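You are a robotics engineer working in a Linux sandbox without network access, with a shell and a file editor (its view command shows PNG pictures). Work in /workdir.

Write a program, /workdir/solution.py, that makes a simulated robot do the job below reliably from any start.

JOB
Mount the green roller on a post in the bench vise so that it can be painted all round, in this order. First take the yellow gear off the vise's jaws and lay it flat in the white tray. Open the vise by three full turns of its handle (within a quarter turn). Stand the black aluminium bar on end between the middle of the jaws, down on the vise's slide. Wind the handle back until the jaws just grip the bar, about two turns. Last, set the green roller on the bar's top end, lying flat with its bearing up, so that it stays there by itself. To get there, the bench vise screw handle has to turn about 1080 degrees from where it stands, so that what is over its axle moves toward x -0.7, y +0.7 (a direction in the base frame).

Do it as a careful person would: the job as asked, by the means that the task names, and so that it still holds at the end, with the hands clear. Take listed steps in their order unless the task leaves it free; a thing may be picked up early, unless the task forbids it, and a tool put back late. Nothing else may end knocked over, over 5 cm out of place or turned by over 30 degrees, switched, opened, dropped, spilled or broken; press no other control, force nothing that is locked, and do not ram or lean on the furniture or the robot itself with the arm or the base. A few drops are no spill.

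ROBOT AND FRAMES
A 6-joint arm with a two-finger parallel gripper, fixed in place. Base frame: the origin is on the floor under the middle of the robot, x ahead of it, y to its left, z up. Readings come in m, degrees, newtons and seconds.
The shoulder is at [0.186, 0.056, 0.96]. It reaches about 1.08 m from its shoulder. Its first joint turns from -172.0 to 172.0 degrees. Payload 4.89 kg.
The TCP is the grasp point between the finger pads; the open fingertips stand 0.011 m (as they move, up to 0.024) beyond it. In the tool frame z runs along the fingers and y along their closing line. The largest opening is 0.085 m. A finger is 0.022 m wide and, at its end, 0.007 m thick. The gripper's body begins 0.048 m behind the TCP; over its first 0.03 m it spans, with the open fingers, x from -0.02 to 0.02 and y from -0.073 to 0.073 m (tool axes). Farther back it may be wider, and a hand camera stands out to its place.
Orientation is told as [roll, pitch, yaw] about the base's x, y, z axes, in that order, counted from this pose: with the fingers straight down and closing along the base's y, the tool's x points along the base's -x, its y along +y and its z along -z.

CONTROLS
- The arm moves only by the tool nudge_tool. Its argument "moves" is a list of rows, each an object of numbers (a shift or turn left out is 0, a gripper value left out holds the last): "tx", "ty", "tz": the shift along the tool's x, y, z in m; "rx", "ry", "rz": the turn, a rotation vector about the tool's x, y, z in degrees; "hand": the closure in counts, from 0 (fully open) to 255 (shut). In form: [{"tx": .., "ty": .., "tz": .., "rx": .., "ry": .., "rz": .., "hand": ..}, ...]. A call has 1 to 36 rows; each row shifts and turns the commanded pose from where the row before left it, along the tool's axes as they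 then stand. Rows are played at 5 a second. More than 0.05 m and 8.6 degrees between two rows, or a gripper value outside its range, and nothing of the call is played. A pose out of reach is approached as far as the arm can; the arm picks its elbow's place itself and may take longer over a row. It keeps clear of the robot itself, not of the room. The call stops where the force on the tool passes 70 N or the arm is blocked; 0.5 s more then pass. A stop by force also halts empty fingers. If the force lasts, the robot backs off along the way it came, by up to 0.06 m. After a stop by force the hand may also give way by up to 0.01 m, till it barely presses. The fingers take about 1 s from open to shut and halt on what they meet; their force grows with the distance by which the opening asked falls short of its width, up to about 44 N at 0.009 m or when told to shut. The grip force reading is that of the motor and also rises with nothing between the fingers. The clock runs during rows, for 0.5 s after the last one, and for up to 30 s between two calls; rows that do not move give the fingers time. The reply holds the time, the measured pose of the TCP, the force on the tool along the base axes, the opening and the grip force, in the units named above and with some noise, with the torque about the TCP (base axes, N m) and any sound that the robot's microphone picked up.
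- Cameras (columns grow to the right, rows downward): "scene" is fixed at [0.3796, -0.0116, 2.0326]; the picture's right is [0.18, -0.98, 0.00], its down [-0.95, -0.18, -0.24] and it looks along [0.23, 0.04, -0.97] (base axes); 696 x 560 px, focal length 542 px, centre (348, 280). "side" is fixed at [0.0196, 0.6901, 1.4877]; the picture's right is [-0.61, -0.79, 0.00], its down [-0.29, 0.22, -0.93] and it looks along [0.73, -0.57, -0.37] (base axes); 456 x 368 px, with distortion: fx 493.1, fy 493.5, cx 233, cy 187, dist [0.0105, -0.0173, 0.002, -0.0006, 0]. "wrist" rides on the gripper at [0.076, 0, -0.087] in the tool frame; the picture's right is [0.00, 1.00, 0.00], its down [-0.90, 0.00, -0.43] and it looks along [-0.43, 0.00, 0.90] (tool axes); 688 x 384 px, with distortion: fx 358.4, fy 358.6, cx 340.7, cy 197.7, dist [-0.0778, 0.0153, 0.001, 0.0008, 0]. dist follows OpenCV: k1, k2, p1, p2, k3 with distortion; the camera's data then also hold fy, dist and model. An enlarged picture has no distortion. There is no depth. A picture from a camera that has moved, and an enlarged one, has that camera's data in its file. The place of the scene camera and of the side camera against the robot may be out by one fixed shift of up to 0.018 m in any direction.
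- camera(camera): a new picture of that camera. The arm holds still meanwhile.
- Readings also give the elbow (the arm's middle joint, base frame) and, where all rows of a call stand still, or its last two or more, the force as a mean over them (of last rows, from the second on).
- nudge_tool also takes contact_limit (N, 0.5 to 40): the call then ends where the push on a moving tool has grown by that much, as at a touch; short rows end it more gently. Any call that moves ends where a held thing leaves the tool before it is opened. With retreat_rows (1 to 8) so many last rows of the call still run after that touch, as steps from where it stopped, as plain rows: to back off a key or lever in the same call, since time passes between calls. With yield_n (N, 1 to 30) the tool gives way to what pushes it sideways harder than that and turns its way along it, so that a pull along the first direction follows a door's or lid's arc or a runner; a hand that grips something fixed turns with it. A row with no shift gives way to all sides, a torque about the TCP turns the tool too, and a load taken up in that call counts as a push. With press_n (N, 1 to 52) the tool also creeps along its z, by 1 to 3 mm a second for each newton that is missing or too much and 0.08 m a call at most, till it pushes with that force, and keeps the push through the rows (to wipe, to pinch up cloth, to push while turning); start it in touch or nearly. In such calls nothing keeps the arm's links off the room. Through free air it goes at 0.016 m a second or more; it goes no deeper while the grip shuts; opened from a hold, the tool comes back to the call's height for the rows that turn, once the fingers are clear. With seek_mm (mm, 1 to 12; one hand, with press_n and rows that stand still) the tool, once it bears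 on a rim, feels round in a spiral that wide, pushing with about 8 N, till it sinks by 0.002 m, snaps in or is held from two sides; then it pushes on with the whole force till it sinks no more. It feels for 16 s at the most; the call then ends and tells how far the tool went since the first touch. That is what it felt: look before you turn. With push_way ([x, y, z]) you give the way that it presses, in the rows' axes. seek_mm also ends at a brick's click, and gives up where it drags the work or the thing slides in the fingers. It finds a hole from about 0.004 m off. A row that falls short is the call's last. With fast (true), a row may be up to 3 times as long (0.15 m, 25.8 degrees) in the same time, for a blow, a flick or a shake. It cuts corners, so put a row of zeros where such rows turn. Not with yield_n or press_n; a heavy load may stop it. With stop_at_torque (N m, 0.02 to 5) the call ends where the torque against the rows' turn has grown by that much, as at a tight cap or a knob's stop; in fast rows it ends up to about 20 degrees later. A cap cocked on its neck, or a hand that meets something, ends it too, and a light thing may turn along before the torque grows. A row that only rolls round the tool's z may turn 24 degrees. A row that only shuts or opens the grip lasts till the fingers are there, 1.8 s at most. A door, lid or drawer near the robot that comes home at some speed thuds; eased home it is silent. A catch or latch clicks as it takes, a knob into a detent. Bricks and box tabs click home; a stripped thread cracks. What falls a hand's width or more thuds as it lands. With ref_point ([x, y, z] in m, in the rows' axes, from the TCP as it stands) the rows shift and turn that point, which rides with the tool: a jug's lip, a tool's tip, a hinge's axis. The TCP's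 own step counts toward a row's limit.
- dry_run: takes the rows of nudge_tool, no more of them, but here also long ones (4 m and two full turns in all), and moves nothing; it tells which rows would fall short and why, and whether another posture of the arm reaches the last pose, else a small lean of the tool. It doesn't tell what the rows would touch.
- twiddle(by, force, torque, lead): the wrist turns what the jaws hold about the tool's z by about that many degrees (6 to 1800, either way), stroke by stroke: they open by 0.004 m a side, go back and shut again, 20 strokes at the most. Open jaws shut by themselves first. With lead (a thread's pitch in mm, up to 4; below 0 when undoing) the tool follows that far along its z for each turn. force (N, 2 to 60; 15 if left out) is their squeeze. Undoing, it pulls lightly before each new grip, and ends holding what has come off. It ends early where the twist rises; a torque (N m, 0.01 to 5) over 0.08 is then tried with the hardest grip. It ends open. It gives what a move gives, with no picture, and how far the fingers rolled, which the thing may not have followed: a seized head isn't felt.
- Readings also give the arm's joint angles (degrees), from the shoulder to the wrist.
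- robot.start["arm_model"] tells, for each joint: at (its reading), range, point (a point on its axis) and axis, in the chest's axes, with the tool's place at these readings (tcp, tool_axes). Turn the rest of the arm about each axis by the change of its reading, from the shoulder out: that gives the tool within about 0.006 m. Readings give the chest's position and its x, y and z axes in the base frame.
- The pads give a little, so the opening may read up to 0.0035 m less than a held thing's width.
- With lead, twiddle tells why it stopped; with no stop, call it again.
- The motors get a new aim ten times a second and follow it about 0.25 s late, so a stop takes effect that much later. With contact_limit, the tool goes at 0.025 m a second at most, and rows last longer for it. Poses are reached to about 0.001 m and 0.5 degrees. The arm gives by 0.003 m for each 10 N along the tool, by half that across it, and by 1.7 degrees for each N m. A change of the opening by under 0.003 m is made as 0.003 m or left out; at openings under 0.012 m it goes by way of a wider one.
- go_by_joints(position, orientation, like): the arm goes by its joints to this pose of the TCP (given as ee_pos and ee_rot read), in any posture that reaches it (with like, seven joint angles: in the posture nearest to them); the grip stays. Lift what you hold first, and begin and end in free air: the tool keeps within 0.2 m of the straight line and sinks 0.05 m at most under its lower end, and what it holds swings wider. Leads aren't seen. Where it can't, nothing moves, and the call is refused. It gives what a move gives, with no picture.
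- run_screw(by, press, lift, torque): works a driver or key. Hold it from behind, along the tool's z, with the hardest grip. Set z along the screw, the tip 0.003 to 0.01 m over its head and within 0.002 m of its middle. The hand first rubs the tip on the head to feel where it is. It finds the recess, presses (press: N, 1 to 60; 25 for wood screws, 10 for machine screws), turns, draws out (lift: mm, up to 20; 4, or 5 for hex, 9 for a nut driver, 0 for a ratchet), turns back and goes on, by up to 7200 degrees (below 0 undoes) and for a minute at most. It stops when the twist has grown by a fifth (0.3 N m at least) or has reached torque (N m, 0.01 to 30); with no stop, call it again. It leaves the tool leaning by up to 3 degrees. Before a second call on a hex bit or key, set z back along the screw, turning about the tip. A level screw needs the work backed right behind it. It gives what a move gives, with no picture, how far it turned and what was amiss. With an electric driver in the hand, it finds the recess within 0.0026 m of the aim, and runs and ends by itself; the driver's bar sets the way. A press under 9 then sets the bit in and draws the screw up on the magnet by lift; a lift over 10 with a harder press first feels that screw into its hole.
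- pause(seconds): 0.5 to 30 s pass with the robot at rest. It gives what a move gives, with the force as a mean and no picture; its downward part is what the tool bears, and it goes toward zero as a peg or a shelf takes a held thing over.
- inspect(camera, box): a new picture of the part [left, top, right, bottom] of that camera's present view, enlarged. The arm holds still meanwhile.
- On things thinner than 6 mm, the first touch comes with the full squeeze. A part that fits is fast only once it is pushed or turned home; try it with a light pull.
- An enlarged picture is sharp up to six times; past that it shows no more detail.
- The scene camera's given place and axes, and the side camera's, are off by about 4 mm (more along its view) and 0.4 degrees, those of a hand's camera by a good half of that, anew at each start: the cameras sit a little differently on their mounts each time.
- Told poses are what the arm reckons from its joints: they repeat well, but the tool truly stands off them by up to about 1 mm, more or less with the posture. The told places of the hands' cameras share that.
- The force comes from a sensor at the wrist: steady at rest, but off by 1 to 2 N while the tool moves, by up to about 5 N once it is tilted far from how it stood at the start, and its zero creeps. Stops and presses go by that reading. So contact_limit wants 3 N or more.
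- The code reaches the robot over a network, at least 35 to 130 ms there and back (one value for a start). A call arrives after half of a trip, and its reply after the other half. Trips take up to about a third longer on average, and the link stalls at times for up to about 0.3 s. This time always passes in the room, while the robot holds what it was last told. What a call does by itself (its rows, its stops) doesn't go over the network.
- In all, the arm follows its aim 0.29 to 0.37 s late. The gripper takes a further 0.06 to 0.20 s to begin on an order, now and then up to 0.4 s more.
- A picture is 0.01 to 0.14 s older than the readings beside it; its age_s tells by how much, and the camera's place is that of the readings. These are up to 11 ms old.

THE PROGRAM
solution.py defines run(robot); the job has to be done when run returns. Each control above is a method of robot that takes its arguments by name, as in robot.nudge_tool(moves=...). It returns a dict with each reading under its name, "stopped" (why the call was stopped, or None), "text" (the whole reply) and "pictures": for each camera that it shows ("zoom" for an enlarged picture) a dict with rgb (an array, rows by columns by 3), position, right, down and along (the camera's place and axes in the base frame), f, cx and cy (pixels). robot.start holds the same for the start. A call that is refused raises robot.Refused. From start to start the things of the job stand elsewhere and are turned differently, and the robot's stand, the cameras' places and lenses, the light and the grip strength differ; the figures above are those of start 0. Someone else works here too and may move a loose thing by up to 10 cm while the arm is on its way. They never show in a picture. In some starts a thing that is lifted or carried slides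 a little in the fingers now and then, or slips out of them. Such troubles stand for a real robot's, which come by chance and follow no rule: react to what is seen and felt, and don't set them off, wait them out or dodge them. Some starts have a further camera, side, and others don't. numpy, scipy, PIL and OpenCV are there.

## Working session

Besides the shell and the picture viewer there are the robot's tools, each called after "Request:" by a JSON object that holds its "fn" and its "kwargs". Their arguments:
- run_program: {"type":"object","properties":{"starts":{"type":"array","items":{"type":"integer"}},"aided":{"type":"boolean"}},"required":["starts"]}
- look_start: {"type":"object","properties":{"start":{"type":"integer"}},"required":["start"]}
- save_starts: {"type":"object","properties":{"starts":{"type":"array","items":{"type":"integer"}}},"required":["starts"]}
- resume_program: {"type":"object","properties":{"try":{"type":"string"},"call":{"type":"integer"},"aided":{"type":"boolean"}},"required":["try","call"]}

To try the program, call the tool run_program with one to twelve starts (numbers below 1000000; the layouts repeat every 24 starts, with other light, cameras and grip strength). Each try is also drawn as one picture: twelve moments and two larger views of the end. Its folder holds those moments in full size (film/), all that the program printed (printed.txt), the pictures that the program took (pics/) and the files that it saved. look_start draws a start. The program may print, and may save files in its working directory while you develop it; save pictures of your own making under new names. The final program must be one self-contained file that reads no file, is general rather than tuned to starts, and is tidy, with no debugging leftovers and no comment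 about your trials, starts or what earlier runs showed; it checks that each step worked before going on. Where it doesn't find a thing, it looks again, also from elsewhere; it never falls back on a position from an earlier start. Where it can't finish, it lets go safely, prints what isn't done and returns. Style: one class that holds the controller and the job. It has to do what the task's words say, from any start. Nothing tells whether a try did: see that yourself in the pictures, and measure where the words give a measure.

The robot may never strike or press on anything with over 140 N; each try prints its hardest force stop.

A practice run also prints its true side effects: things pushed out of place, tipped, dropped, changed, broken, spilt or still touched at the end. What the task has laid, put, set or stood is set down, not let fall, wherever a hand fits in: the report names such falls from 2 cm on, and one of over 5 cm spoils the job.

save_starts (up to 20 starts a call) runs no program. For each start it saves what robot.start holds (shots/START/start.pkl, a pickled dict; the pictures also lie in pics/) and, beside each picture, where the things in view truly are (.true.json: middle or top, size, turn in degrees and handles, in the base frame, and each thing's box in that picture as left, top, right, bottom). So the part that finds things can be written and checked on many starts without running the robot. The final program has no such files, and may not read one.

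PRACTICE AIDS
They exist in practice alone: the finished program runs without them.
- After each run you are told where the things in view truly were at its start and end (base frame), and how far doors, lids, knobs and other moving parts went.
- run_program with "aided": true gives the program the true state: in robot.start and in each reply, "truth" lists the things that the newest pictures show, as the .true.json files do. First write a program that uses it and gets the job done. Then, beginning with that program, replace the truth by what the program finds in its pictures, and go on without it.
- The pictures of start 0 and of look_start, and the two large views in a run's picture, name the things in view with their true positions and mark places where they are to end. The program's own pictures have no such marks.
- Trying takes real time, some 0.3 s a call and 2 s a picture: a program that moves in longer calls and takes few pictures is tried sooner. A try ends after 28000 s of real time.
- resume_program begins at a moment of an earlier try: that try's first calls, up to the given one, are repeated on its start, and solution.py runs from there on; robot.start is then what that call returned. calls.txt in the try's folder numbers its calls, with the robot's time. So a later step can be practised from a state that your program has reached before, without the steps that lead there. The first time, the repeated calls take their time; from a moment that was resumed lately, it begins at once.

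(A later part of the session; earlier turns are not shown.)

```bash
cd /workdir; cat dev/job_aided.py; cat dev/offl.py; cat dev/vis.py; cat dev/dims.py
```

```text
    def log(self, *a):
        r = self.reading
        print(f"[{r['time']:.1f}]", *a, '| F', (self.vise[:3,:3].T @ r['contact_force']).round(1), 'gap', r['finger_gap'], r['finger_force'], r['stopped'])

    def truth(self, camera='scene'):
        d = {t['name']: t for t in self.robot.camera(camera=camera)['truth']}
        self.T = getattr(self, 'T', {}); self.T.update(d)
        return d

    def tell(self, tag, names=('printed gear','profile offcut','printed roller','flake tray','bench vise screw handle'), pics=False):
        if pics: d = self.truth('wrist'); d.update(self.truth('scene'))
        else: d = {t['name']: t for t in self.reading.get('truth', [])}
        I = np.linalg.inv(self.vise); out = []
        for n in names:
            if n in d:
                t = d[n]; p = np.array([t.get('centre', t.get('top'))])
                s = f"{n.split()[-1]} {self.apply(I, p)[0].round(4)} yaw {self.wrap(t.get('yaw',0)-self.yaw(self.vise)):.0f} tilt {t.get('tilt')} {t.get('now','')}"
                if self.held and self.held[0] in n.replace('offcut','bar'):
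                    s += f" INHAND {self.apply(np.linalg.inv(self.tool_in_base), p)[0].round(4)} {t.get('foot_top_z')}"
                out.append(s)
        print('   TRUTH', tag, ' | '.join(out))

    def measure(self, name):
        self.tell('measure '+name, pics=True); d = self.T; I = np.linalg.inv(self.vise)
        P = lambda p, z, y: I @ self.shift(p[0], p[1], z) @ self.turn(2, y)
        for n, k in (('gear','printed gear'),('roller','printed roller')):
            self.things[n] = P(d[k]['centre'], d[k]['foot_top_z'][0], 0)
        b = d['profile offcut']
        if b['centre'][2] < 0.92: self.things['bar'] = P(b['centre'], b['centre'][2], b['yaw'])
        self.things['tray'] = P(d['flake tray'].get('top') or d['flake tray']['centre'], .885, d['flake tray']['yaw']+90)

    def survey(self):
        self.T = {t['name']: t for t in self.robot.start['truth']}
        self.truth('scene')
        h = self.T['bench vise screw handle']; yaw = np.degrees(np.arctan2(h['axis'][1], h['axis'][0]))
        self.vise = self.shift(*h['pivot'][:2]) @ self.turn(2, yaw) @ self.shift(-0.0823)
        self.measure('all')
        heading, tilt = np.array(list(itertools.product(range(0, 360, 15), (0, 12, 24, 36)))).T
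        views = self.viewpoint(self.attitude(heading, tilt), np.array([-0.03, 0, 1.01]), 0.27)
        cost = np.where(self.room_at(views, self.FULL_OPENING) > 0.04, tilt, np.inf)
        rolls = self.solve_joints(views)[0][:, 5]
        for roll in np.array([100, 0, -100]) * (1 if self.joints[5] > 0 else -1):
            k = np.argmin(cost + abs(rolls - roll)); self.travel(views[k]); print('survey', heading[k], tilt[k], rolls[k])
            self.robot.camera(camera='wrist')
        self.robot.camera(camera='scene')

    def widest(self, pose, name):
        for spare in (0.012, 0.008, 0.005):
            opening = self.grip_opening(name, spare)
            if self.room_along(self.shift(z=np.array([0.002, 0.015, 0.035])) @ pose, opening, skip=(name,)) > 0.002:
                return opening
        return self.grip_opening(name, 0.003)

    def take(self, name, plan):
        for _ in range(6):
            grasp, release = plan()
            believed = self.things[name]
            self.set_hand(self.FULL_OPENING)
            self.travel(self.viewpoint(grasp, believed[:3, 3])); self.log('at view')
            self.measure(name)
            move, spin = self.difference(believed, self.things[name])
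            if np.linalg.norm(move) > 0.004 or np.linalg.norm(spin) > 4:
                print('MOVED', name, move, spin); continue
            grasp = self.things[name] @ np.linalg.inv(believed) @ grasp
            self.set_hand(self.widest(grasp, name))
            self.move(self.shift(z=0.035) @ grasp); self.log('above'); self.tell('above')
            stopped = self.move(grasp, step=0.005, contact_limit=8); self.log('down', self.difference(grasp, self.tool))
            if not stopped:
                self.set_hand(0); self.log('shut', self.difference(grasp, self.tool))
                if abs(self.opening - self.WIDTH[name]) < 0.005:
                    self.held = (name, np.linalg.inv(grasp) @ self.things[name])
                    self.tell('gripped')
                    return grasp, release
                self.set_hand(self.widest(grasp, name))
            self.move(self.shift(z=0.04) @ grasp)
        raise RuntimeError('no grip')

    def transfer(self, name, plan, slide=False):
        for _ in range(4):
            grasp, release = self.take(name, plan)
            if slide:
                path = self.shift(z=0.004) @ self.line([grasp, release], 0.008)
            else:
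                path = self.way(grasp, release, self.held)
            stopped = self.move(path[0], step=0.012); self.log('lifted'); self.tell('lifted', pics=True)
            if not stopped:
                stopped = self.play(path[1:]); self.log('carried'); self.tell('carried', pics=True)
            if not stopped:
                if self.tool[2,3] > release[2,3] + 0.008:
                    stopped = self.move(self.shift(z=0.006) @ release, step=0.005, contact_limit=5); self.log('near', self.difference(release, self.tool))
                if not stopped:
                    stopped = self.move(self.shift(z=-0.006) @ release, step=0.0008, contact_limit=3.5); self.log('touch', self.tool[:3,3]-release[:3,3])
                self.tell('touch')
            if self.opening < self.WIDTH[name] - 0.006:
                print('LOST', self.reading['text']); self.held = None; self.robot.pause(seconds=2); self.tell('lost', pics=True)
                self.move(self.shift(z=0.03) @ self.tool); self.measure(name); continue
            self.things[name] = self.tool @ self.held[1]; self.held = None
            self.set_hand(self.widest(self.tool, name)); self.log('opened'); self.tell('opened')
            self.move(self.shift(z=0.04) @ self.tool, step=0.01); self.log('left'); self.tell('left', pics=True)
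            return

    def wind(self, attitude, angles, **options):
        gaps = 0.016 + self.PITCH * angles / 360
        return self.play(self.crank_poses(attitude, angles, gaps), **options)

    def run(self):
        np.set_printoptions(precision=4, suppress=True, linewidth=200)
        self.survey()
        self.transfer('gear', lambda: self.plan_disc('gear', *self.tray_spots()))
        A = self.plan_crank()
        self.set_hand(0)
        self.travel(self.crank_poses(A, -25, 0.016, 0.04)); self.log('crank ready'); self.tell('ready', pics=True)
        self.move(self.crank_poses(A, -25, 0.016), step=0.005, contact_limit=8); self.log('crank in')
        self.wind(A, np.linspace(-25, 1068, 108)[1:]); self.log('opened vise'); self.jaw_gap = 0.028
        self.move(self.crank_poses(A, 1062, 0.028), self.crank_poses(A, 1062, 0.028, 0.04)); self.tell('vise open', pics=True)
        if self.plan_bar() is None:
            self.transfer('bar', self.plan_bar_shift, True); self.measure('bar')
        self.transfer('bar', self.plan_bar)
        self.set_hand(0)
        self.travel(self.crank_poses(A, 1105, 0.028, 0.04)); self.log('crank ready'); self.tell('ready', pics=True)
        self.move(self.crank_poses(A, 1105, 0.028), step=0.005, contact_limit=8); self.log('crank in')
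        self.wind(A, np.linspace(1105, 420, 70)[1:]); self.log('wound')
        self.wind(A, np.linspace(420, 280, 70)[1:], contact_limit=5); self.log('tight'); self.tell('tight')
        p = self.tool[:3, 3]; q = self.crank_poses(A, np.arange(270, 430), 0.02)[:, :3, 3]; a = 270 + np.linalg.norm(q - p, axis=1).argmin(); print('angle', a)
        self.jaw_gap = 0.020; self.handle_angle = a - 12
        self.move(self.crank_poses(A, a+12, 0.020), self.crank_poses(A, a+12, 0.020, 0.04)); self.tell('vise shut', pics=True)
        self.things['bar'] = self.standing_bar(90)
        self.transfer('roller', lambda: self.plan_disc('roller', np.array([[0.01, 0, 1.085]]), np.zeros(1)))
        self.move(self.shift(z=0.04) @ self.tool)
        self.robot.pause(seconds=2); self.tell('end')


def run(robot):
    import io, contextlib, traceback
    with open('log.txt', 'w') as f, contextlib.redirect_stdout(f):
        try: ViseJob(robot).run()
        except Exception: traceback.print_exc(file=f)
    print(''.join(l[:150].rstrip() + '\n' for l in open('log.txt') if l.startswith(('MOVED', 'LOST', 'Trace', 'Runtime', 'Type'))))
    
import pickle,json,sys,time
src=''.join(open(f'/workdir/src/{n}.py').read() for n in ('a_head','b_geom','c_motion','d_plan'))
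exec(src)
np.set_printoptions(precision=3,suppress=True,linewidth=200)
class Rb: pass
def make(i):
    r=Rb(); r.start=pickle.load(open(f'/workdir/shots/{i}/start.pkl','rb')); d={x['name']:x for x in json.load(open(f'/workdir/shots/{i}/pics/000_scene.true.json'))['things']}
    j=ViseJob(r); h=d['bench vise screw handle']; yaw=np.degrees(np.arctan2(h['axis'][1],h['axis'][0]))
    j.vise=j.shift(*h['pivot'][:2])@j.turn(2,yaw)@j.shift(-0.0823); I=np.linalg.inv(j.vise)
    P=lambda p,z,y:I@j.shift(p[0],p[1],z)@j.turn(2,y)
    j.things={'gear':P(d['printed gear']['centre'],1.042,0),'roller':P(d['printed roller']['centre'],.885,0),'bar':P(d['profile offcut']['centre'],.895,d['profile offcut']['yaw']),'tray':P(d['flake tray']['top'],.885,d['flake tray']['yaw']+90)}
    return j
def desc(j,T,op,skip):
    tilt=np.degrees(np.arctan2(T[2,0],-T[2,2])); q=j.solve_joints(T)[0]
    return f'h{j.wrap(j.yaw(T,1)+90):5.0f} t{tilt:4.0f} q{q.round().astype(int)} c{1000*j.clearance(q,op,skip=skip):4.0f}'
if __name__=='__main__':
  for i in map(int,sys.argv[1:]) if sys.argv[1:] else range(24):
    j=make(i); t=time.time()
    assert abs(j.links(j.joints)[-1]-j.tool).max()<0.003 and abs(j.solve_joints(j.tool)[0]-j.joints).max()<.3
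    def show(n,p):
        global t
        print(i,n,None if p is None else desc(j,p[0],j.WIDTH[n]+.006,(n,'bench'))+' -> '+desc(j,p[1],j.WIDTH[n]+.008,(n,'bench')),f'{time.time()-t:.1f}s'); t=time.time()
    p=j.plan_disc('gear',*j.tray_spots()); show('gear',p)
    j.things['gear']=j.things['tray']@j.shift(z=.004)
    try:
        A=j.plan_crank(); print(i,'crank',A[:3,2],A[:3,0],j.solve_joints(j.crank_poses(A,0,j.jaw_gap))[0].round(),f'{time.time()-t:.1f}s')
    except RuntimeError as e: print(i,e)
    t=time.time(); j.jaw_gap=.028; p=j.plan_bar(); show('bar',p)
    if p is None:
        p=j.plan_bar_shift(); show('bar',p)
        if p is not None: print('   roll',p[0][2,1].round(2),'z',p[0][2,3].round(3),'to',(p[1]@np.linalg.inv(p[0])@j.things['bar'])[:3,3])
    j.jaw_gap=.02; j.things['bar']=j.standing_bar(90)
    show('roller',j.plan_disc('roller',np.array([[.01,0,1.085]]),np.zeros(1)))
import numpy as np, cv2, json, glob
from PIL import Image
def load(path):
    c=json.load(open(path.replace('.png','.json'))); c={k:(np.array(v) if isinstance(v,list) else v) for k,v in c.items()}
    c['rgb']=np.array(Image.open(path).convert('RGB')); return c
def project(c,P):
    d=np.asarray(P,float)-c['position']; z=d@c['along']; x=(d@c['right'])/z; y=(d@c['down'])/z
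    if 'dist' in c:
        k1,k2,p1,p2,k3=c['dist']; r=x*x+y*y; g=1+r*(k1+r*(k2+r*k3))
        x,y=x*g+2*p1*x*y+p2*(r+2*x*x), y*g+p1*(r+2*y*y)+2*p2*x*y
    return np.stack([c['cx']+c['f']*x,c['cy']+c.get('fy',c['f'])*y],-1)
def frame(start):
    t=json.load(open(f'/workdir/shots/{start%24}/pics/000_scene.true.json'))['things']; d={x['name']:x for x in t}
    h=d['bench vise screw handle']; u=np.array(h['axis'],float);u/=np.linalg.norm(u); F=np.c_[u,np.cross([0,0,1],u),[0,0,1]]
    o=np.array(h['pivot']);o[2]=0; return o,F
def ortho(c,o,F,ax,val,ra,rb,res=0.0004,grid=0.01):
    a=np.arange(ra[0],ra[1],res); b=np.arange(rb[1],rb[0],-res); A,B=np.meshgrid(a,b); P=np.zeros(A.shape+(3,))
    oth=[i for i in range(3) if i!=ax]; P[...,ax]=val; P[...,oth[0]]=A; P[...,oth[1]]=B
    uv=project(c,o+P@F.T).astype(np.float32); im=cv2.remap(c['rgb'],uv[...,0]-0.0,uv[...,1]-0.0,cv2.INTER_CUBIC)
    im=(255*(im/255.)**0.6).astype(np.uint8); ov=im.copy()
    if grid:
        for x in np.arange(np.ceil(ra[0]/grid),ra[1]/grid):
            X=int(round((x*grid-ra[0])/res)); cv2.line(ov,(X,0),(X,im.shape[0]),(255,0,0) if x%5==0 else (0,160,255),1)
            if x%2==0: cv2.putText(im,str(int(round(x*grid*1000))),(X-12,12),0,0.38,(255,0,255),1)
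        for y in np.arange(np.ceil(rb[0]/grid),rb[1]/grid):
            Y=int(round((rb[1]-y*grid)/res)); cv2.line(ov,(0,Y),(im.shape[1],Y),(255,0,0) if y%5==0 else (0,160,255),1)
            if y%2==0: cv2.putText(im,str(int(round(y*grid*1000))),(2,Y+4),0,0.38,(255,0,255),1)
        im=cv2.addWeighted(im,0.7,ov,0.3,0)
    return im
import sys; sys.path.insert(0,'/workdir/dev')
from vis import *
from scipy.optimize import least_squares
from scipy.spatial.transform import Rotation as Rot
from scipy.ndimage import map_coordinates, gaussian_filter
np.set_printoptions(precision=4,suppress=True)
D0=dict(f0=-0.086,f1=-0.081,m0=-0.064,m1=-0.059,pw=0.045,pz=1.041,a0=-0.217,a1=-0.165,aw=0.025,az=0.979,t0=-0.283,tw=0.016,tz=0.964,tb=0.927,
 bv=-0.053,bu=-0.025,pv=0.084,pu=-0.481,pz0=0.888,pz1=0.925,tv=0.087,tu=-0.624,hu=0.005,
 ra=0.066,rb=0.056,rz=0.925,ba=0.064,bb=0.054,tx=-0.712,ty=0.016)
def segs(d):
    g=type('g',(),d); S=[]
    def add(a,b,n,pol,name): S.append((np.array(a),np.array(b),np.array(n,float),pol,name))
    for u,n in ((g.f0,-1),(g.f1,1),(g.m0,-1),(g.m1,1)): add((u,-0.042,g.pz),(u,-0.024,g.pz),(n,0,0),-1,'pl')
    add((g.a0,-g.aw+.004,g.az),(g.a0,g.aw-.004,g.az),(-1,0,0),-1,'an'); add((g.a1,-g.aw+.004,g.az),(g.a1,g.aw-.004,g.az),(1,0,0),-1,'an')
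    add((g.a0+.004,g.aw,g.az),(g.a1-.004,g.aw,g.az),(0,1,0),-1,'an'); add((g.a0+.004,-g.aw,g.az),(g.a1-.004,-g.aw,g.az),(0,-1,0),-1,'an')
    add((g.t0,-.012,g.tz),(g.t0,.012,g.tz),(-1,0,0),1,'t'); add((g.t0+.004,g.tw,g.tz),(-0.24,g.tw,g.tz),(0,1,0),1,'t'); add((g.t0+.004,-g.tw,g.tb),(-0.225,-g.tw,g.tb),(0,-1,0),1,'t')
    add((g.t0+.004,-g.tw,g.tz),(-0.225,-g.tw,g.tz),(0,-1,0),-1,'t')
    add((-0.9,g.bv,.885),(-0.03,g.bv,.885),(0,-1,0),-1,'b'); add((g.bu,0.1,.885),(g.bu,0.5,.885),(1,0,0),-1,'b'); add((g.bu,-0.05,.885),(g.bu,-0.03,.885),(1,0,0),-1,'b')
    add((g.pu+.005,g.pv,g.pz0),(-0.3,g.pv,g.pz0),(0,-1,0),1,'p')
    add((g.pu,g.pv,g.pz0+.004),(g.pu,g.pv,g.pz1-.004),(-1,0,0),1,'p')
    for s in (-1,1):
        add((g.tx-.05,g.ty+s*g.rb,g.rz),(g.tx+.05,g.ty+s*g.rb,g.rz),(0,s,0),2,'rim'); add((g.tx+s*g.ra,g.ty-.04,g.rz),(g.tx+s*g.ra,g.ty+.04,g.rz),(s,0,0),2,'rim')
    return S
o,F=frame(9)
files=[f'/workdir/runs/003_start9/pics/{k:03d}_wrist.png' for k in (2,6,12,16,19,23,26,29,33)]+[f'/workdir/runs/003_start9/pics/{k:03d}_zoom.png' for k in (3,24,27,30,34)]
C=[load(f) for f in files]
for c in C: c['g']=gaussian_filter(c['rgb'].astype(float).mean(2),0.7)
names=list(D0)
def cam(c,x):
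    A=np.c_[c['right'],c['down'],c['along']]; B=A@Rot.from_rotvec(x[3:6]).as_matrix()
    return dict(c,position=c['position']+A@x[:3],right=B[:,0],down=B[:,1],along=B[:,2],cx=c['cx']-.5,cy=c['cy']-.5)
def pts(x):
    S=segs(dict(zip(names,x[9:]))); n=[max(4,int(np.linalg.norm(b-a)/0.008)) for a,b,*_ in segs(D0)]
    P=np.vstack([np.linspace(s[0],s[1],k) for s,k in zip(S,n)]); T=np.vstack([[(s[1]-s[0])/np.linalg.norm(s[1]-s[0])]*k for s,k in zip(S,n)]); N=np.vstack([[s[2]]*k for s,k in zip(S,n)]); pol=np.concatenate([[s[3]]*k for s,k in zip(S,n)])
    Fr=F@Rot.from_rotvec([0,0,x[8]]).as_matrix()
    return o+[x[6],x[7],0]+P@Fr.T,T@Fr.T,N@Fr.T,pol
x=np.r_[np.zeros(9),list(D0.values())]; x0=x.copy(); sig=np.r_[[.002]*3,[.004]*3,.0005,.0005,.001,[.003]*len(D0)]
for it,w in enumerate((.005,.004,.003,.002,.0015)):
    P,T,N,pol=pts(x); M=[]
    for c in C:
        k=cam(c,x); z=(P-k['position'])@k['along']; uv=project(k,P); t=project(k,P+T*1e-3)-uv; t/=np.linalg.norm(t,axis=1)[:,None]; n=t[:,::-1]*[1,-1]
        n*=np.sign(((project(k,P+N*1e-3)-uv)*n).sum(1))[:,None]
        h,wd=c['g'].shape; ok=(z>.05)&(z<.55)&(uv[:,0]>8)&(uv[:,0]<wd-8)&(uv[:,1]>8)&(uv[:,1]<h-8)&(np.linalg.norm(P-k['position'],axis=1)<1.6*z)
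        s=np.linspace(-1,1,41)[None]*np.maximum(w*c['f']/np.abs(z),1.5)[:,None]; Q=uv[:,None]+s[...,None]*n[:,None]
        I=lambda d:map_coordinates(c['g'],[Q[...,1]+d*n[:,1:],Q[...,0]+d*n[:,:1]],order=1)
        e=np.where(pol[:,None]==2,2*I(0)-I(2.5)-I(-2.5),(I(.7)-I(-.7))*pol[:,None]); j=e.argmax(1); r=np.arange(len(j)); ok&=(e[r,j]>12)&(j>0)&(j<40)
        M.append((ok,Q[r,j],n,z/c['f']))
    def res(x):
        P=pts(x)[0]
        return np.concatenate([((project(cam(c,x),P[ok])-q[ok])*n[ok]).sum(1)*s[ok]/.0005 for c,(ok,q,n,s) in zip(C,M)]+[(x-x0)/sig])
    r=least_squares(res,x,loss='cauchy',x_scale=sig); x=r.x
    print(it,np.median(abs(r.fun)),x[:9])
print({n:round(v,4) for n,v in zip(names,x[9:])})
ims=[]
for c,(ok,q,n,s) in zip(C,M):
    im=cv2.resize(c['rgb'],(688,384)) if c['rgb'].shape[0]==384 else np.pad(c['rgb'],((0,384-c['rgb'].shape[0]),(0,0),(0,0))); im=im.copy()
    for p in project(cam(c,x),pts(x)[0][ok]): cv2.circle(im,(int(p[0]*8),int(p[1]*8)),8,(255,0,0),-1,cv2.LINE_AA,3)
    ims.append(im)
ims=[ims[i] for i in (0,4,5,6,7,8,9,10,12)]
Image.fromarray(np.vstack([np.hstack(ims[i:i+3]) for i in (0,3,6)])).save('/workdir/v/a.png')
```

View /workdir/start0/pics/000_scene.png

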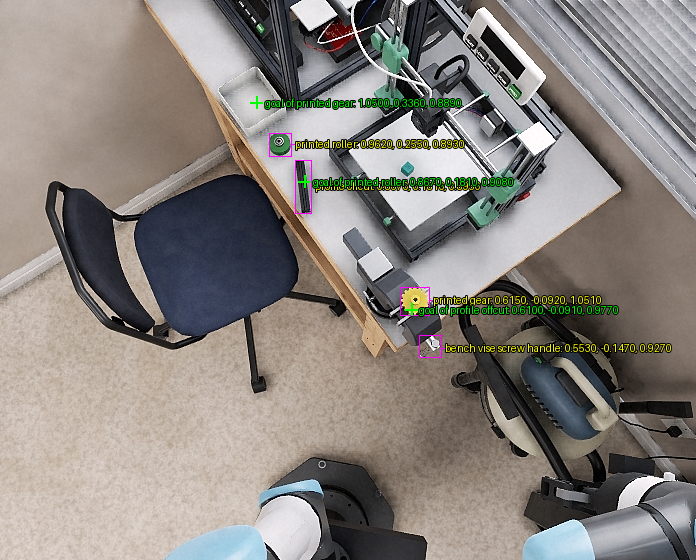

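```bash
cd /workdir; ls runs/008_start0 runs/008_start0/pics | head -100; cat runs/008_start0/log.txt | cut -c1-220 | head -80; cat dev/lay.py; python3 dev/lay.py 2>/dev/null | head -30
```

```text
runs/008_start0:
calls.txt
film
film.png
log.txt
pics
printed.txt
solution.py

runs/008_start0/pics:
000_scene.json
000_scene.png
000_side.json
000_side.png
000_wrist.json
000_wrist.png
001_scene.json
001_scene.png
002_wrist.json
002_wrist.png
003_scene.json
003_scene.png
005_wrist.json
005_wrist.png
008_wrist.json
008_wrist.png
010_wrist.json
010_wrist.png
011_scene.json
011_scene.png
014_wrist.json
014_wrist.png
015_scene.json
015_scene.png
022_wrist.json
022_wrist.png
023_scene.json
023_scene.png
026_wrist.json
026_wrist.png
027_scene.json
027_scene.png
033_wrist.json
033_wrist.png
034_scene.json
034_scene.png
039_wrist.json
039_wrist.png
040_scene.json
040_scene.png
049_wrist.json
049_wrist.png
050_scene.json
050_scene.png
054_wrist.json
054_wrist.png
055_scene.json
055_scene.png
062_wrist.json
062_wrist.png
063_scene.json
063_scene.png
066_wrist.json
066_wrist.png
067_scene.json
067_scene.png
073_wrist.json
073_wrist.png
074_scene.json
074_scene.png
079_wrist.json
079_wrist.png
080_scene.json
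080_scene.png
089_wrist.json
089_wrist.png
090_scene.json
090_scene.png
095_wrist.json
095_wrist.png
096_scene.json
096_scene.png
102_wrist.json
102_wrist.png
104_scene.json
104_scene.png
106_wrist.json
106_wrist.png
107_scene.json
107_scene.png
112_wrist.json
112_wrist.png
113_scene.json
113_scene.png
   TRUTH measure all gear [0.0038 0.0049 1.051 ] yaw 0 tilt 0  | offcut [-0.3674 -0.0099  0.895 ] yaw -27 tilt 0  | roller [-0.4869  0.0049  0.893 ] yaw 0 tilt 0  | tray [-0.6064  0.0099  0.889 ] yaw 90 tilt None  | hand
survey 30 0 -98.87800577596143
survey 300 0 -5.1540278011107
survey 195 0 104.16479394646835
[15.2] at view | F [ 0.5  1.1 -1.7] gap 0.0852 0.0 None
   TRUTH measure gear gear [0.0038 0.0049 1.051 ] yaw 0 tilt 0  | offcut [-0.3674 -0.0099  0.895 ] yaw -27 tilt 0  | roller [-0.4869  0.0049  0.893 ] yaw 0 tilt 0  | tray [-0.6064  0.0099  0.889 ] yaw 90 tilt None  | han
[18.9] above | F [ 1.4  1.4 -0.3] gap 0.042 0.1 None
   TRUTH above gear [0.0038 0.0049 1.051 ] yaw 0 tilt 0  | offcut [-0.3674 -0.0099  0.895 ] yaw -27 tilt 0  | roller [-0.4869  0.0049  0.893 ] yaw 0 tilt 0  | tray [-0.6064  0.0099  0.889 ] yaw 90 tilt None  | handle [0.
[21.1] down (array([ 0.0003, -0.    , -0.0001]), array([-0.0147,  0.0001,  0.1638])) | F [1.6 1.  0.2] gap 0.042 0.0 None
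[22.9] shut (array([ 0.0004,  0.0001, -0.0004]), array([ 0.1721,  0.    , -0.2457])) | F [1.3 1.3 0.4] gap 0.0179 43.4 None
   TRUTH gripped gear [0.0038 0.0049 1.051 ] yaw 0 tilt 0  INHAND [-0.0095 -0.      0.0256] [1.042, 1.06] | offcut [-0.3674 -0.0099  0.895 ] yaw -27 tilt 0  | roller [-0.4869  0.0049  0.893 ] yaw 0 tilt 0  | tray [-0.606
[23.9] lifted | F [ 0.6  1.6 -1. ] gap 0.0179 43.3 None
   TRUTH lifted gear [0.0031 0.0042 1.062 ] yaw 0 tilt 0  INHAND [-0.009   0.      0.0258] [1.053, 1.071] | offcut [-0.3674 -0.0099  0.895 ] yaw -27 tilt 0  | roller [-0.4869  0.0049  0.893 ] yaw 0 tilt 0  | tray [-0.606
[31.4] carried | F [ 1.6  1.1 -0.9] gap 0.0179 44.1 None
   TRUTH carried gear [-0.593  -0.0007  0.947 ] yaw -7 tilt 0  INHAND [-0.0097  0.0002  0.026 ] [0.938, 0.956] | offcut [-0.3674 -0.0099  0.895 ] yaw -27 tilt 0  | roller [-0.4869  0.0049  0.893 ] yaw 0 tilt 0  | tray [-
[34.3] near (array([ 0.0027, -0.0004, -0.0045]), array([ 0.0139, -0.1989,  0.4106])) | F [1.3 1.3 0. ] gap 0.0179 43.8 None
[37.1] touch [ 0.0001 -0.0009  0.001 ] | F [1.1 1.3 1. ] gap 0.0179 43.9 stopped in row 11: the force on the tool changed by as much as was asked; the commanded pose now lies on the row's line, as far along as the tool g
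   TRUTH touch gear [-0.5923 -0.      0.899 ] yaw -13 tilt 2  INHAND [-0.0095 -0.0004  0.0248] [0.889, 0.909] | offcut [-0.3674 -0.0099  0.895 ] yaw -27 tilt 0  | roller [-0.4869  0.0049  0.893 ] yaw 0 tilt 0  | tray [-0
[38.7] opened | F [ 1.1  1.1 -0.1] gap 0.0424 0.0 None
   TRUTH opened gear [-0.5923 -0.      0.898 ] yaw -13 tilt 0  | offcut [-0.3674 -0.0099  0.895 ] yaw -27 tilt 0  | roller [-0.4869  0.0049  0.893 ] yaw 0 tilt 0  | tray [-0.6064  0.0099  0.905 ] yaw 90 tilt 0  | handle 
[40.2] left | F [ 1.4  1.1 -0.7] gap 0.0424 0.1 None
   TRUTH left gear [-0.5923 -0.      0.898 ] yaw -13 tilt 0  | offcut [-0.3674 -0.0099  0.895 ] yaw -27 tilt 0  | roller [-0.4869  0.0049  0.893 ] yaw 0 tilt 0  | tray [-0.6064  0.0099  0.905 ] yaw 90 tilt 0  | handle [0
[55.5] crank ready | F [ 2.1  0.4 -0.2] gap 0.0 34.2 None
   TRUTH ready gear [-0.5923 -0.      0.898 ] yaw -13 tilt 0  | offcut [-0.3674 -0.0099  0.895 ] yaw -27 tilt 0  | roller [-0.4869  0.0049  0.893 ] yaw 0 tilt 0  | tray [-0.6064  0.0099  0.889 ] yaw 90 tilt None  | handl
[58.1] crank in | F [ 3.   0.4 -0.3] gap 0.0 33.9 None
[81.9] opened vise | F [ 3.3 -1.4  0.2] gap 0.0 33.9 None
   TRUTH vise open gear [-0.5923 -0.      0.898 ] yaw -13 tilt 0  | offcut [-0.3674 -0.0099  0.895 ] yaw -27 tilt 0  | roller [-0.4869  0.0049  0.893 ] yaw 0 tilt 0  | tray [-0.6064  0.0099  0.889 ] yaw 90 tilt None  | h
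[94.1] at view | F [0.6 0.4 0.6] gap 0.0852 0.0 None
   TRUTH measure bar gear [-0.5923 -0.      0.898 ] yaw -13 tilt 0  | offcut [-0.3674 -0.0099  0.895 ] yaw -27 tilt 0  | roller [-0.4869  0.0049  0.893 ] yaw 0 tilt 0  | tray [-0.6064  0.0099  0.905 ] yaw 90 tilt 0  | ha
[97.9] above | F [0.2 1.2 0.6] gap 0.0439 0.1 None
   TRUTH above gear [-0.5923 -0.      0.898 ] yaw -13 tilt 0  | offcut [-0.3674 -0.0099  0.895 ] yaw -27 tilt 0  | roller [-0.4869  0.0049  0.893 ] yaw 0 tilt 0  | tray [-0.6064  0.0099  0.905 ] yaw 90 tilt 0  | handle [
[100.3] down (array([-0.0001, -0.0008,  0.0006]), array([ 0.066 , -0.1999,  0.0942])) | F [0.7 0.4 0.3] gap 0.0439 0.0 None
[102.1] shut (array([-0.0001, -0.0008,  0.0006]), array([ 0.0659, -0.0999,  0.0941])) | F [0.6 0.4 0.4] gap 0.02 43.5 None
   TRUTH gripped gear [-0.5923 -0.      0.898 ] yaw -13 tilt 0  | offcut [-0.3681 -0.0106  0.895 ] yaw -27 tilt 0  INHAND [ 0.0374 -0.0002  0.0321] [0.885, 0.905] | roller [-0.4869  0.0049  0.893 ] yaw 0 tilt 0  | tray [
[103.3] lifted | F [ 0.3  1.3 -1.7] gap 0.02 43.9 None
   TRUTH lifted gear [-0.5923 -0.      0.898 ] yaw -13 tilt 0  | offcut [-0.3674 -0.0099  0.913 ] yaw -27 tilt 1  INHAND [ 0.0371 -0.0002  0.032 ] [0.903, 0.923] | roller [-0.4869  0.0049  0.893 ] yaw 0 tilt 0  | tray [-
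[111.6] carried | F [-0.8 -0.8  3.6] gap 0.02 44.3 None
   TRUTH carried gear [-0.5923 -0.      0.898 ] yaw -13 tilt 0  | offcut [0.0137 0.0007 1.115 ] yaw -93 tilt 92  INHAND [0.0375 0.0005 0.0333] [1.055, 1.176] | roller [-0.4869  0.0049  0.893 ] yaw 0 tilt 0  | tray [-0.60
[116.0] near (array([-0.0055,  0.0001, -0.0021]), array([-0.0358, -0.2011,  0.2032])) | F [-0.8 -1.   4.5] gap 0.02 43.6 None
[118.8] touch [0.0004 0.0007 0.0007] | F [-1.  -1.1  5.5] gap 0.02 43.5 stopped in row 11: the force on the tool changed by as much as was asked; the commanded pose now lies on the row's line, as far along as the tool go
   TRUTH touch gear [-0.5923 -0.      0.898 ] yaw -13 tilt 0  | offcut [0.0144 0.0014 1.025 ] yaw -81 tilt 92  INHAND [ 0.0375 -0.0001  0.0335] [0.965, 1.086] | roller [-0.4869  0.0049  0.893 ] yaw 0 tilt 0  | tray [-0.6
[120.6] opened | F [-0.6 -1.   5. ] gap 0.0439 0.0 None
   TRUTH opened gear [-0.5923 -0.      0.898 ] yaw -13 tilt 0  | offcut [0.0137 0.0035 1.025 ] yaw 90 tilt 90  | roller [-0.4869  0.0049  0.893 ] yaw 0 tilt 0  | tray [-0.6064  0.0099  0.889 ] yaw 90 tilt None  | handle 
[122.4] left | F [-1.  -0.8  4. ] gap 0.0439 0.1 None
   TRUTH left gear [-0.5923 -0.      0.898 ] yaw -13 tilt 0  | offcut [0.0137 0.0035 1.025 ] yaw -90 tilt 90  | roller [-0.4869  0.0049  0.893 ] yaw 0 tilt 0  | tray [-0.6064  0.0099  0.889 ] yaw 90 tilt None  | handle [
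[136.0] crank ready | F [ 2.   1.1 -0.5] gap 0.0 35.2 None
   TRUTH ready gear [-0.5923 -0.      0.898 ] yaw -13 tilt 0  | offcut [0.0137 0.0035 1.025 ] yaw -90 tilt 90  | roller [-0.4869  0.0049  0.893 ] yaw 0 tilt 0  | tray [-0.6064  0.0099  0.889 ] yaw 90 tilt None  | handle 
[138.9] crank in | F [ 3.1  0.4 -0.4] gap 0.0 35.6 None
[154.3] wound | F [1.7 1.3 1.2] gap 0.0 35.2 None
[164.5] tight | F [ 3.2  1.5 -0.9] gap 0.0 35.1 stopped in row 8: the force on the tool changed by as much as was asked; the commanded pose now lies on the row's line, as far along as the tool got
   TRUTH tight gear [-0.5923 -0.      0.898 ] yaw -13 tilt 0  | offcut [0.0109 0.0035 1.025 ] yaw -180 tilt 90  | roller [-0.4869  0.0049  0.893 ] yaw 0 tilt 0  | tray [-0.6064  0.0099  0.889 ] yaw 90 tilt None  | handle
angle 335
   TRUTH vise shut gear [-0.5923 -0.      0.898 ] yaw -13 tilt 0  | offcut [0.0109 0.0035 1.025 ] yaw -180 tilt 90  | roller [-0.4869  0.0049  0.893 ] yaw 0 tilt 0  | tray [-0.6064  0.0099  0.889 ] yaw 90 tilt None  | ha
[181.1] at view | F [0.1 1.3 0.2] gap 0.0852 0.1 None
   TRUTH measure roller gear [-0.5923 -0.      0.898 ] yaw -13 tilt 0  | offcut [0.0109 0.0035 1.025 ] yaw -180 tilt 90  | roller [-0.4869  0.0049  0.893 ] yaw 0 tilt 0  | tray [-0.6064  0.0099  0.905 ] yaw 90 tilt 0  | 
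[184.6] above | F [ 0.3  0.3 -0.4] gap 0.0744 0.1 None
   TRUTH above gear [-0.5923 -0.      0.898 ] yaw -13 tilt 0  | offcut [0.0109 0.0035 1.025 ] yaw -180 tilt 90  | roller [-0.4869  0.0049  0.893 ] yaw 0 tilt 0  | tray [-0.6064  0.0099  0.905 ] yaw 90 tilt 0  | handle [ 
[186.9] down (array([ 0.0004, -0.0003,  0.0005]), array([-0.1347,  0.0002, -0.197 ])) | F [0.5 0.6 0.5] gap 0.0744 0.1 None
[189.6] shut (array([ 0.0003, -0.0002,  0.0003]), array([-0.0347,  0.    , -0.197 ])) | F [1.1 0.6 0.4] gap 0.0501 42.9 None
   TRUTH gripped gear [-0.5923 -0.      0.898 ] yaw -13 tilt 0  | offcut [0.0109 0.0035 1.025 ] yaw -180 tilt 90  | roller [-0.4869  0.0049  0.893 ] yaw 0 tilt 0  INHAND [0.0011 0.0002 0.0155] [0.885, 0.901] | tray [-0.6
[190.8] lifted | F [ 0.4  0.5 -0.7] gap 0.0501 42.4 None
   TRUTH lifted gear [-0.5923 -0.      0.898 ] yaw -13 tilt 0  | offcut [0.0109 0.0035 1.025 ] yaw -180 tilt 90  | roller [-0.4869  0.0049  0.905 ] yaw 0 tilt 0  INHAND [0.0016 0.0001 0.0154] [0.897, 0.913] | tray [-0.60
[197.5] carried | F [-0.3  0.6  0.5] gap 0.0501 42.9 None
   TRUTH carried gear [-0.5923 -0.      0.898 ] yaw -13 tilt 0  | offcut [0.0109 0.0035 1.025 ] yaw -180 tilt 90  | roller [0.0102 0.     1.106 ] yaw -60 tilt 0  INHAND [ 0.0017 -0.0006  0.015 ] [1.097, 1.114] | tray [-0
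[199.0] near (array([-0.0009,  0.0001, -0.0064]), array([-0.2347,  0.0003, -0.197 ])) | F [0.5 0.6 0.6] gap 0.0501 42.6 None
[202.0] touch [-0.0005 -0.     -0.0001] | F [0.4 0.9 1. ] gap 0.0501 43.2 stopped in row 12: the force on the tool changed by as much as was asked; the commanded pose now lies on the row's line, as far along as the tool 
   TRUTH touch gear [-0.5923 -0.      0.898 ] yaw -13 tilt 0  | offcut [0.0109 0.0035 1.025 ] yaw -88 tilt 90  | roller [ 0.0095 -0.0007  1.093 ] yaw -60 tilt 0  INHAND [0.0021 0.     0.0156] [1.085, 1.101] | tray [-0.60
[203.8] opened | F [0.6 0.7 0.8] gap 0.0744 0.1 None
   TRUTH opened gear [-0.5923 -0.      0.898 ] yaw -13 tilt 0  | offcut [0.0109 0.0035 1.025 ] yaw -90 tilt 90  | roller [ 0.0095 -0.0007  1.093 ] yaw -60 tilt 0  | tray [-0.6064  0.0099  0.889 ] yaw 90 tilt None  | hand
[205.6] left | F [ 0.5  0.4 -0.2] gap 0.0744 0.1 None
   TRUTH left gear [-0.5923 -0.      0.898 ] yaw -13 tilt 0  | offcut [0.0109 0.0035 1.025 ] yaw -90 tilt 90  | roller [ 0.0095 -0.0007  1.093 ] yaw -60 tilt 0  | tray [-0.6064  0.0099  0.889 ] yaw 90 tilt None  | handle
   TRUTH end gear [-0.5923 -0.      0.898 ] yaw -13 tilt 0  | offcut [0.0109 0.0035 1.025 ] yaw -90 tilt 90  | roller [ 0.0095 -0.0007  1.093 ] yaw -60 tilt 0  | tray [-0.6064  0.0099  0.889 ] yaw 90 tilt None  | handle 
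import sys; sys.argv=sys.argv[:1]; sys.path.insert(0,'/workdir/dev')
from offl import *
for i in range(24):
    j=make(i); b=j.arm_base[:3,3]
    d=lambda n:np.hypot(*(j.things[n][:2,3]-b[:2]))
    print(i,'base',b[:2].round(3),'baseyaw',round(float(j.yaw(j.arm_base))),'vise d %.2f'%np.hypot(*b[:2]),'| bar',j.things['bar'][:2,3].round(3),round(float(j.wrap(j.yaw(j.things['bar']),180))),'d %.2f'%d('bar'),'| roller d %.2f'%d('roller'),'| tray',j.things['tray'][:2,3].round(3),round(float(j.wrap(j.yaw(j.things['tray']),180))),'d %.3f'%d('tray'))
0 base [ 0.331 -0.453] baseyaw 135 vise d 0.56 | bar [-0.367 -0.01 ] -27 d 0.83 | roller d 0.94 | tray [-0.606  0.01 ] 0 d 1.046
1 base [ 0.263 -0.595] baseyaw -180 vise d 0.65 | bar [-0.264  0.018] -42 d 0.81 | roller d 0.96 | tray [-0.607  0.01 ] 0 d 1.060
2 base [ 0.023 -0.585] baseyaw 90 vise d 0.59 | bar [-0.302  0.003] -13 d 0.67 | roller d 0.78 | tray [-0.691  0.003] -32 d 0.925
3 base [ 0.323 -0.485] baseyaw 90 vise d 0.58 | bar [-0.288  0.011] 16 d 0.79 | roller d 0.95 | tray [-0.621 -0.003] -9 d 1.060
4 base [-0.169 -0.753] baseyaw 135 vise d 0.77 | bar [-0.276  0.008] -81 d 0.77 | roller d 0.82 | tray [-0.698  0.004] 17 d 0.922
5 base [ 0.313 -0.495] baseyaw -180 vise d 0.59 | bar [-0.397  0.02 ] -70 d 0.88 | roller d 0.94 | tray [-0.607  0.01 ] 0 d 1.049
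6 base [ 0.081 -0.602] baseyaw 135 vise d 0.61 | bar [-0.384 -0.022] 15 d 0.74 | roller d 0.83 | tray [-0.65   0.003] -16 d 0.949
7 base [ 0.273 -0.535] baseyaw 90 vise d 0.60 | bar [-0.355 -0.033] -20 d 0.80 | roller d 0.93 | tray [-0.601  0.005] -13 d 1.027
8 base [ 0.323 -0.485] baseyaw 90 vise d 0.58 | bar [-0.248  0.052] 4 d 0.78 | roller d 0.95 | tray [-0.607  0.01 ] 0 d 1.053
9 base [ 0.031 -0.653] baseyaw 135 vise d 0.65 | bar [-0.359  0.051] -10 d 0.80 | roller d 0.84 | tray [-0.63   0.016] -1 d 0.940
10 base [ 0.166 -0.703] baseyaw 45 vise d 0.72 | bar [-0.379  0.047] 14 d 0.93 | roller d 0.96 | tray [-0.607  0.009] 0 d 1.051
11 base [ 0.081 -0.703] baseyaw 135 vise d 0.71 | bar [-0.29   0.011] -59 d 0.80 | roller d 0.91 | tray [-0.609 -0.001] -88 d 0.984
12 base [ 0.213 -0.495] baseyaw -180 vise d 0.54 | bar [-0.249  0.029] -34 d 0.70 | roller d 0.86 | tray [-0.607  0.01 ] 0 d 0.963
13 base [ 0.331 -0.452] baseyaw 135 vise d 0.56 | bar [-0.3   -0.013] 40 d 0.77 | roller d 0.94 | tray [-0.606  0.01 ] 0 d 1.045
14 base [ 0.281 -0.503] baseyaw 135 vise d 0.58 | bar [-0.322  0.041] -31 d 0.81 | roller d 0.92 | tray [-0.606  0.01 ] 0 d 1.025
15 base [ 0.273 -0.535] baseyaw 90 vise d 0.60 | bar [-0.251 -0.015] 37 d 0.74 | roller d 0.93 | tray [-0.607  0.01 ] 0 d 1.035
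16 base [ 0.263 -0.545] baseyaw -180 vise d 0.61 | bar [-0.257  0.026] 47 d 0.77 | roller d 0.93 | tray [-0.675 -0.009] -6 d 1.080
17 base [ 0.163 -0.745] baseyaw -180 vise d 0.76 | bar [-0.238 -0.025] -6 d 0.82 | roller d 0.99 | tray [-0.607  0.01 ] 0 d 1.078
18 base [ 0.313 -0.495] baseyaw -180 vise d 0.59 | bar [-0.247 -0.011] 43 d 0.74 | roller d 0.94 | tray [-0.607  0.01 ] 0 d 1.049
19 base [ 0.213 -0.795] baseyaw -180 vise d 0.82 | bar [-0.362 -0.019] 41 d 0.97 | roller d 1.06 | tray [-0.691  0.001] 25 d 1.204
20 base [ 0.363 -0.445] baseyaw -180 vise d 0.57 | bar [-0.337 -0.02 ] 42 d 0.82 | roller d 0.96 | tray [-0.625 -0.007] -7 d 1.081
21 base [ 0.263 -0.545] baseyaw -180 vise d 0.61 | bar [-0.246 -0.023] -32 d 0.73 | roller d 0.93 | tray [-0.597  0.002] 77 d 1.019
22 base [ 0.363 -0.445] baseyaw -180 vise d 0.57 | bar [-0.344  0.031] 16 d 0.85 | roller d 0.96 | tray [-0.607  0.01 ] 0 d 1.071
23 base [ 0.313 -0.495] baseyaw -180 vise d 0.59 | bar [-0.272  0.038] 8 d 0.79 | roller d 0.94 | tray [-0.607  0.01 ] 0 d 1.049
```

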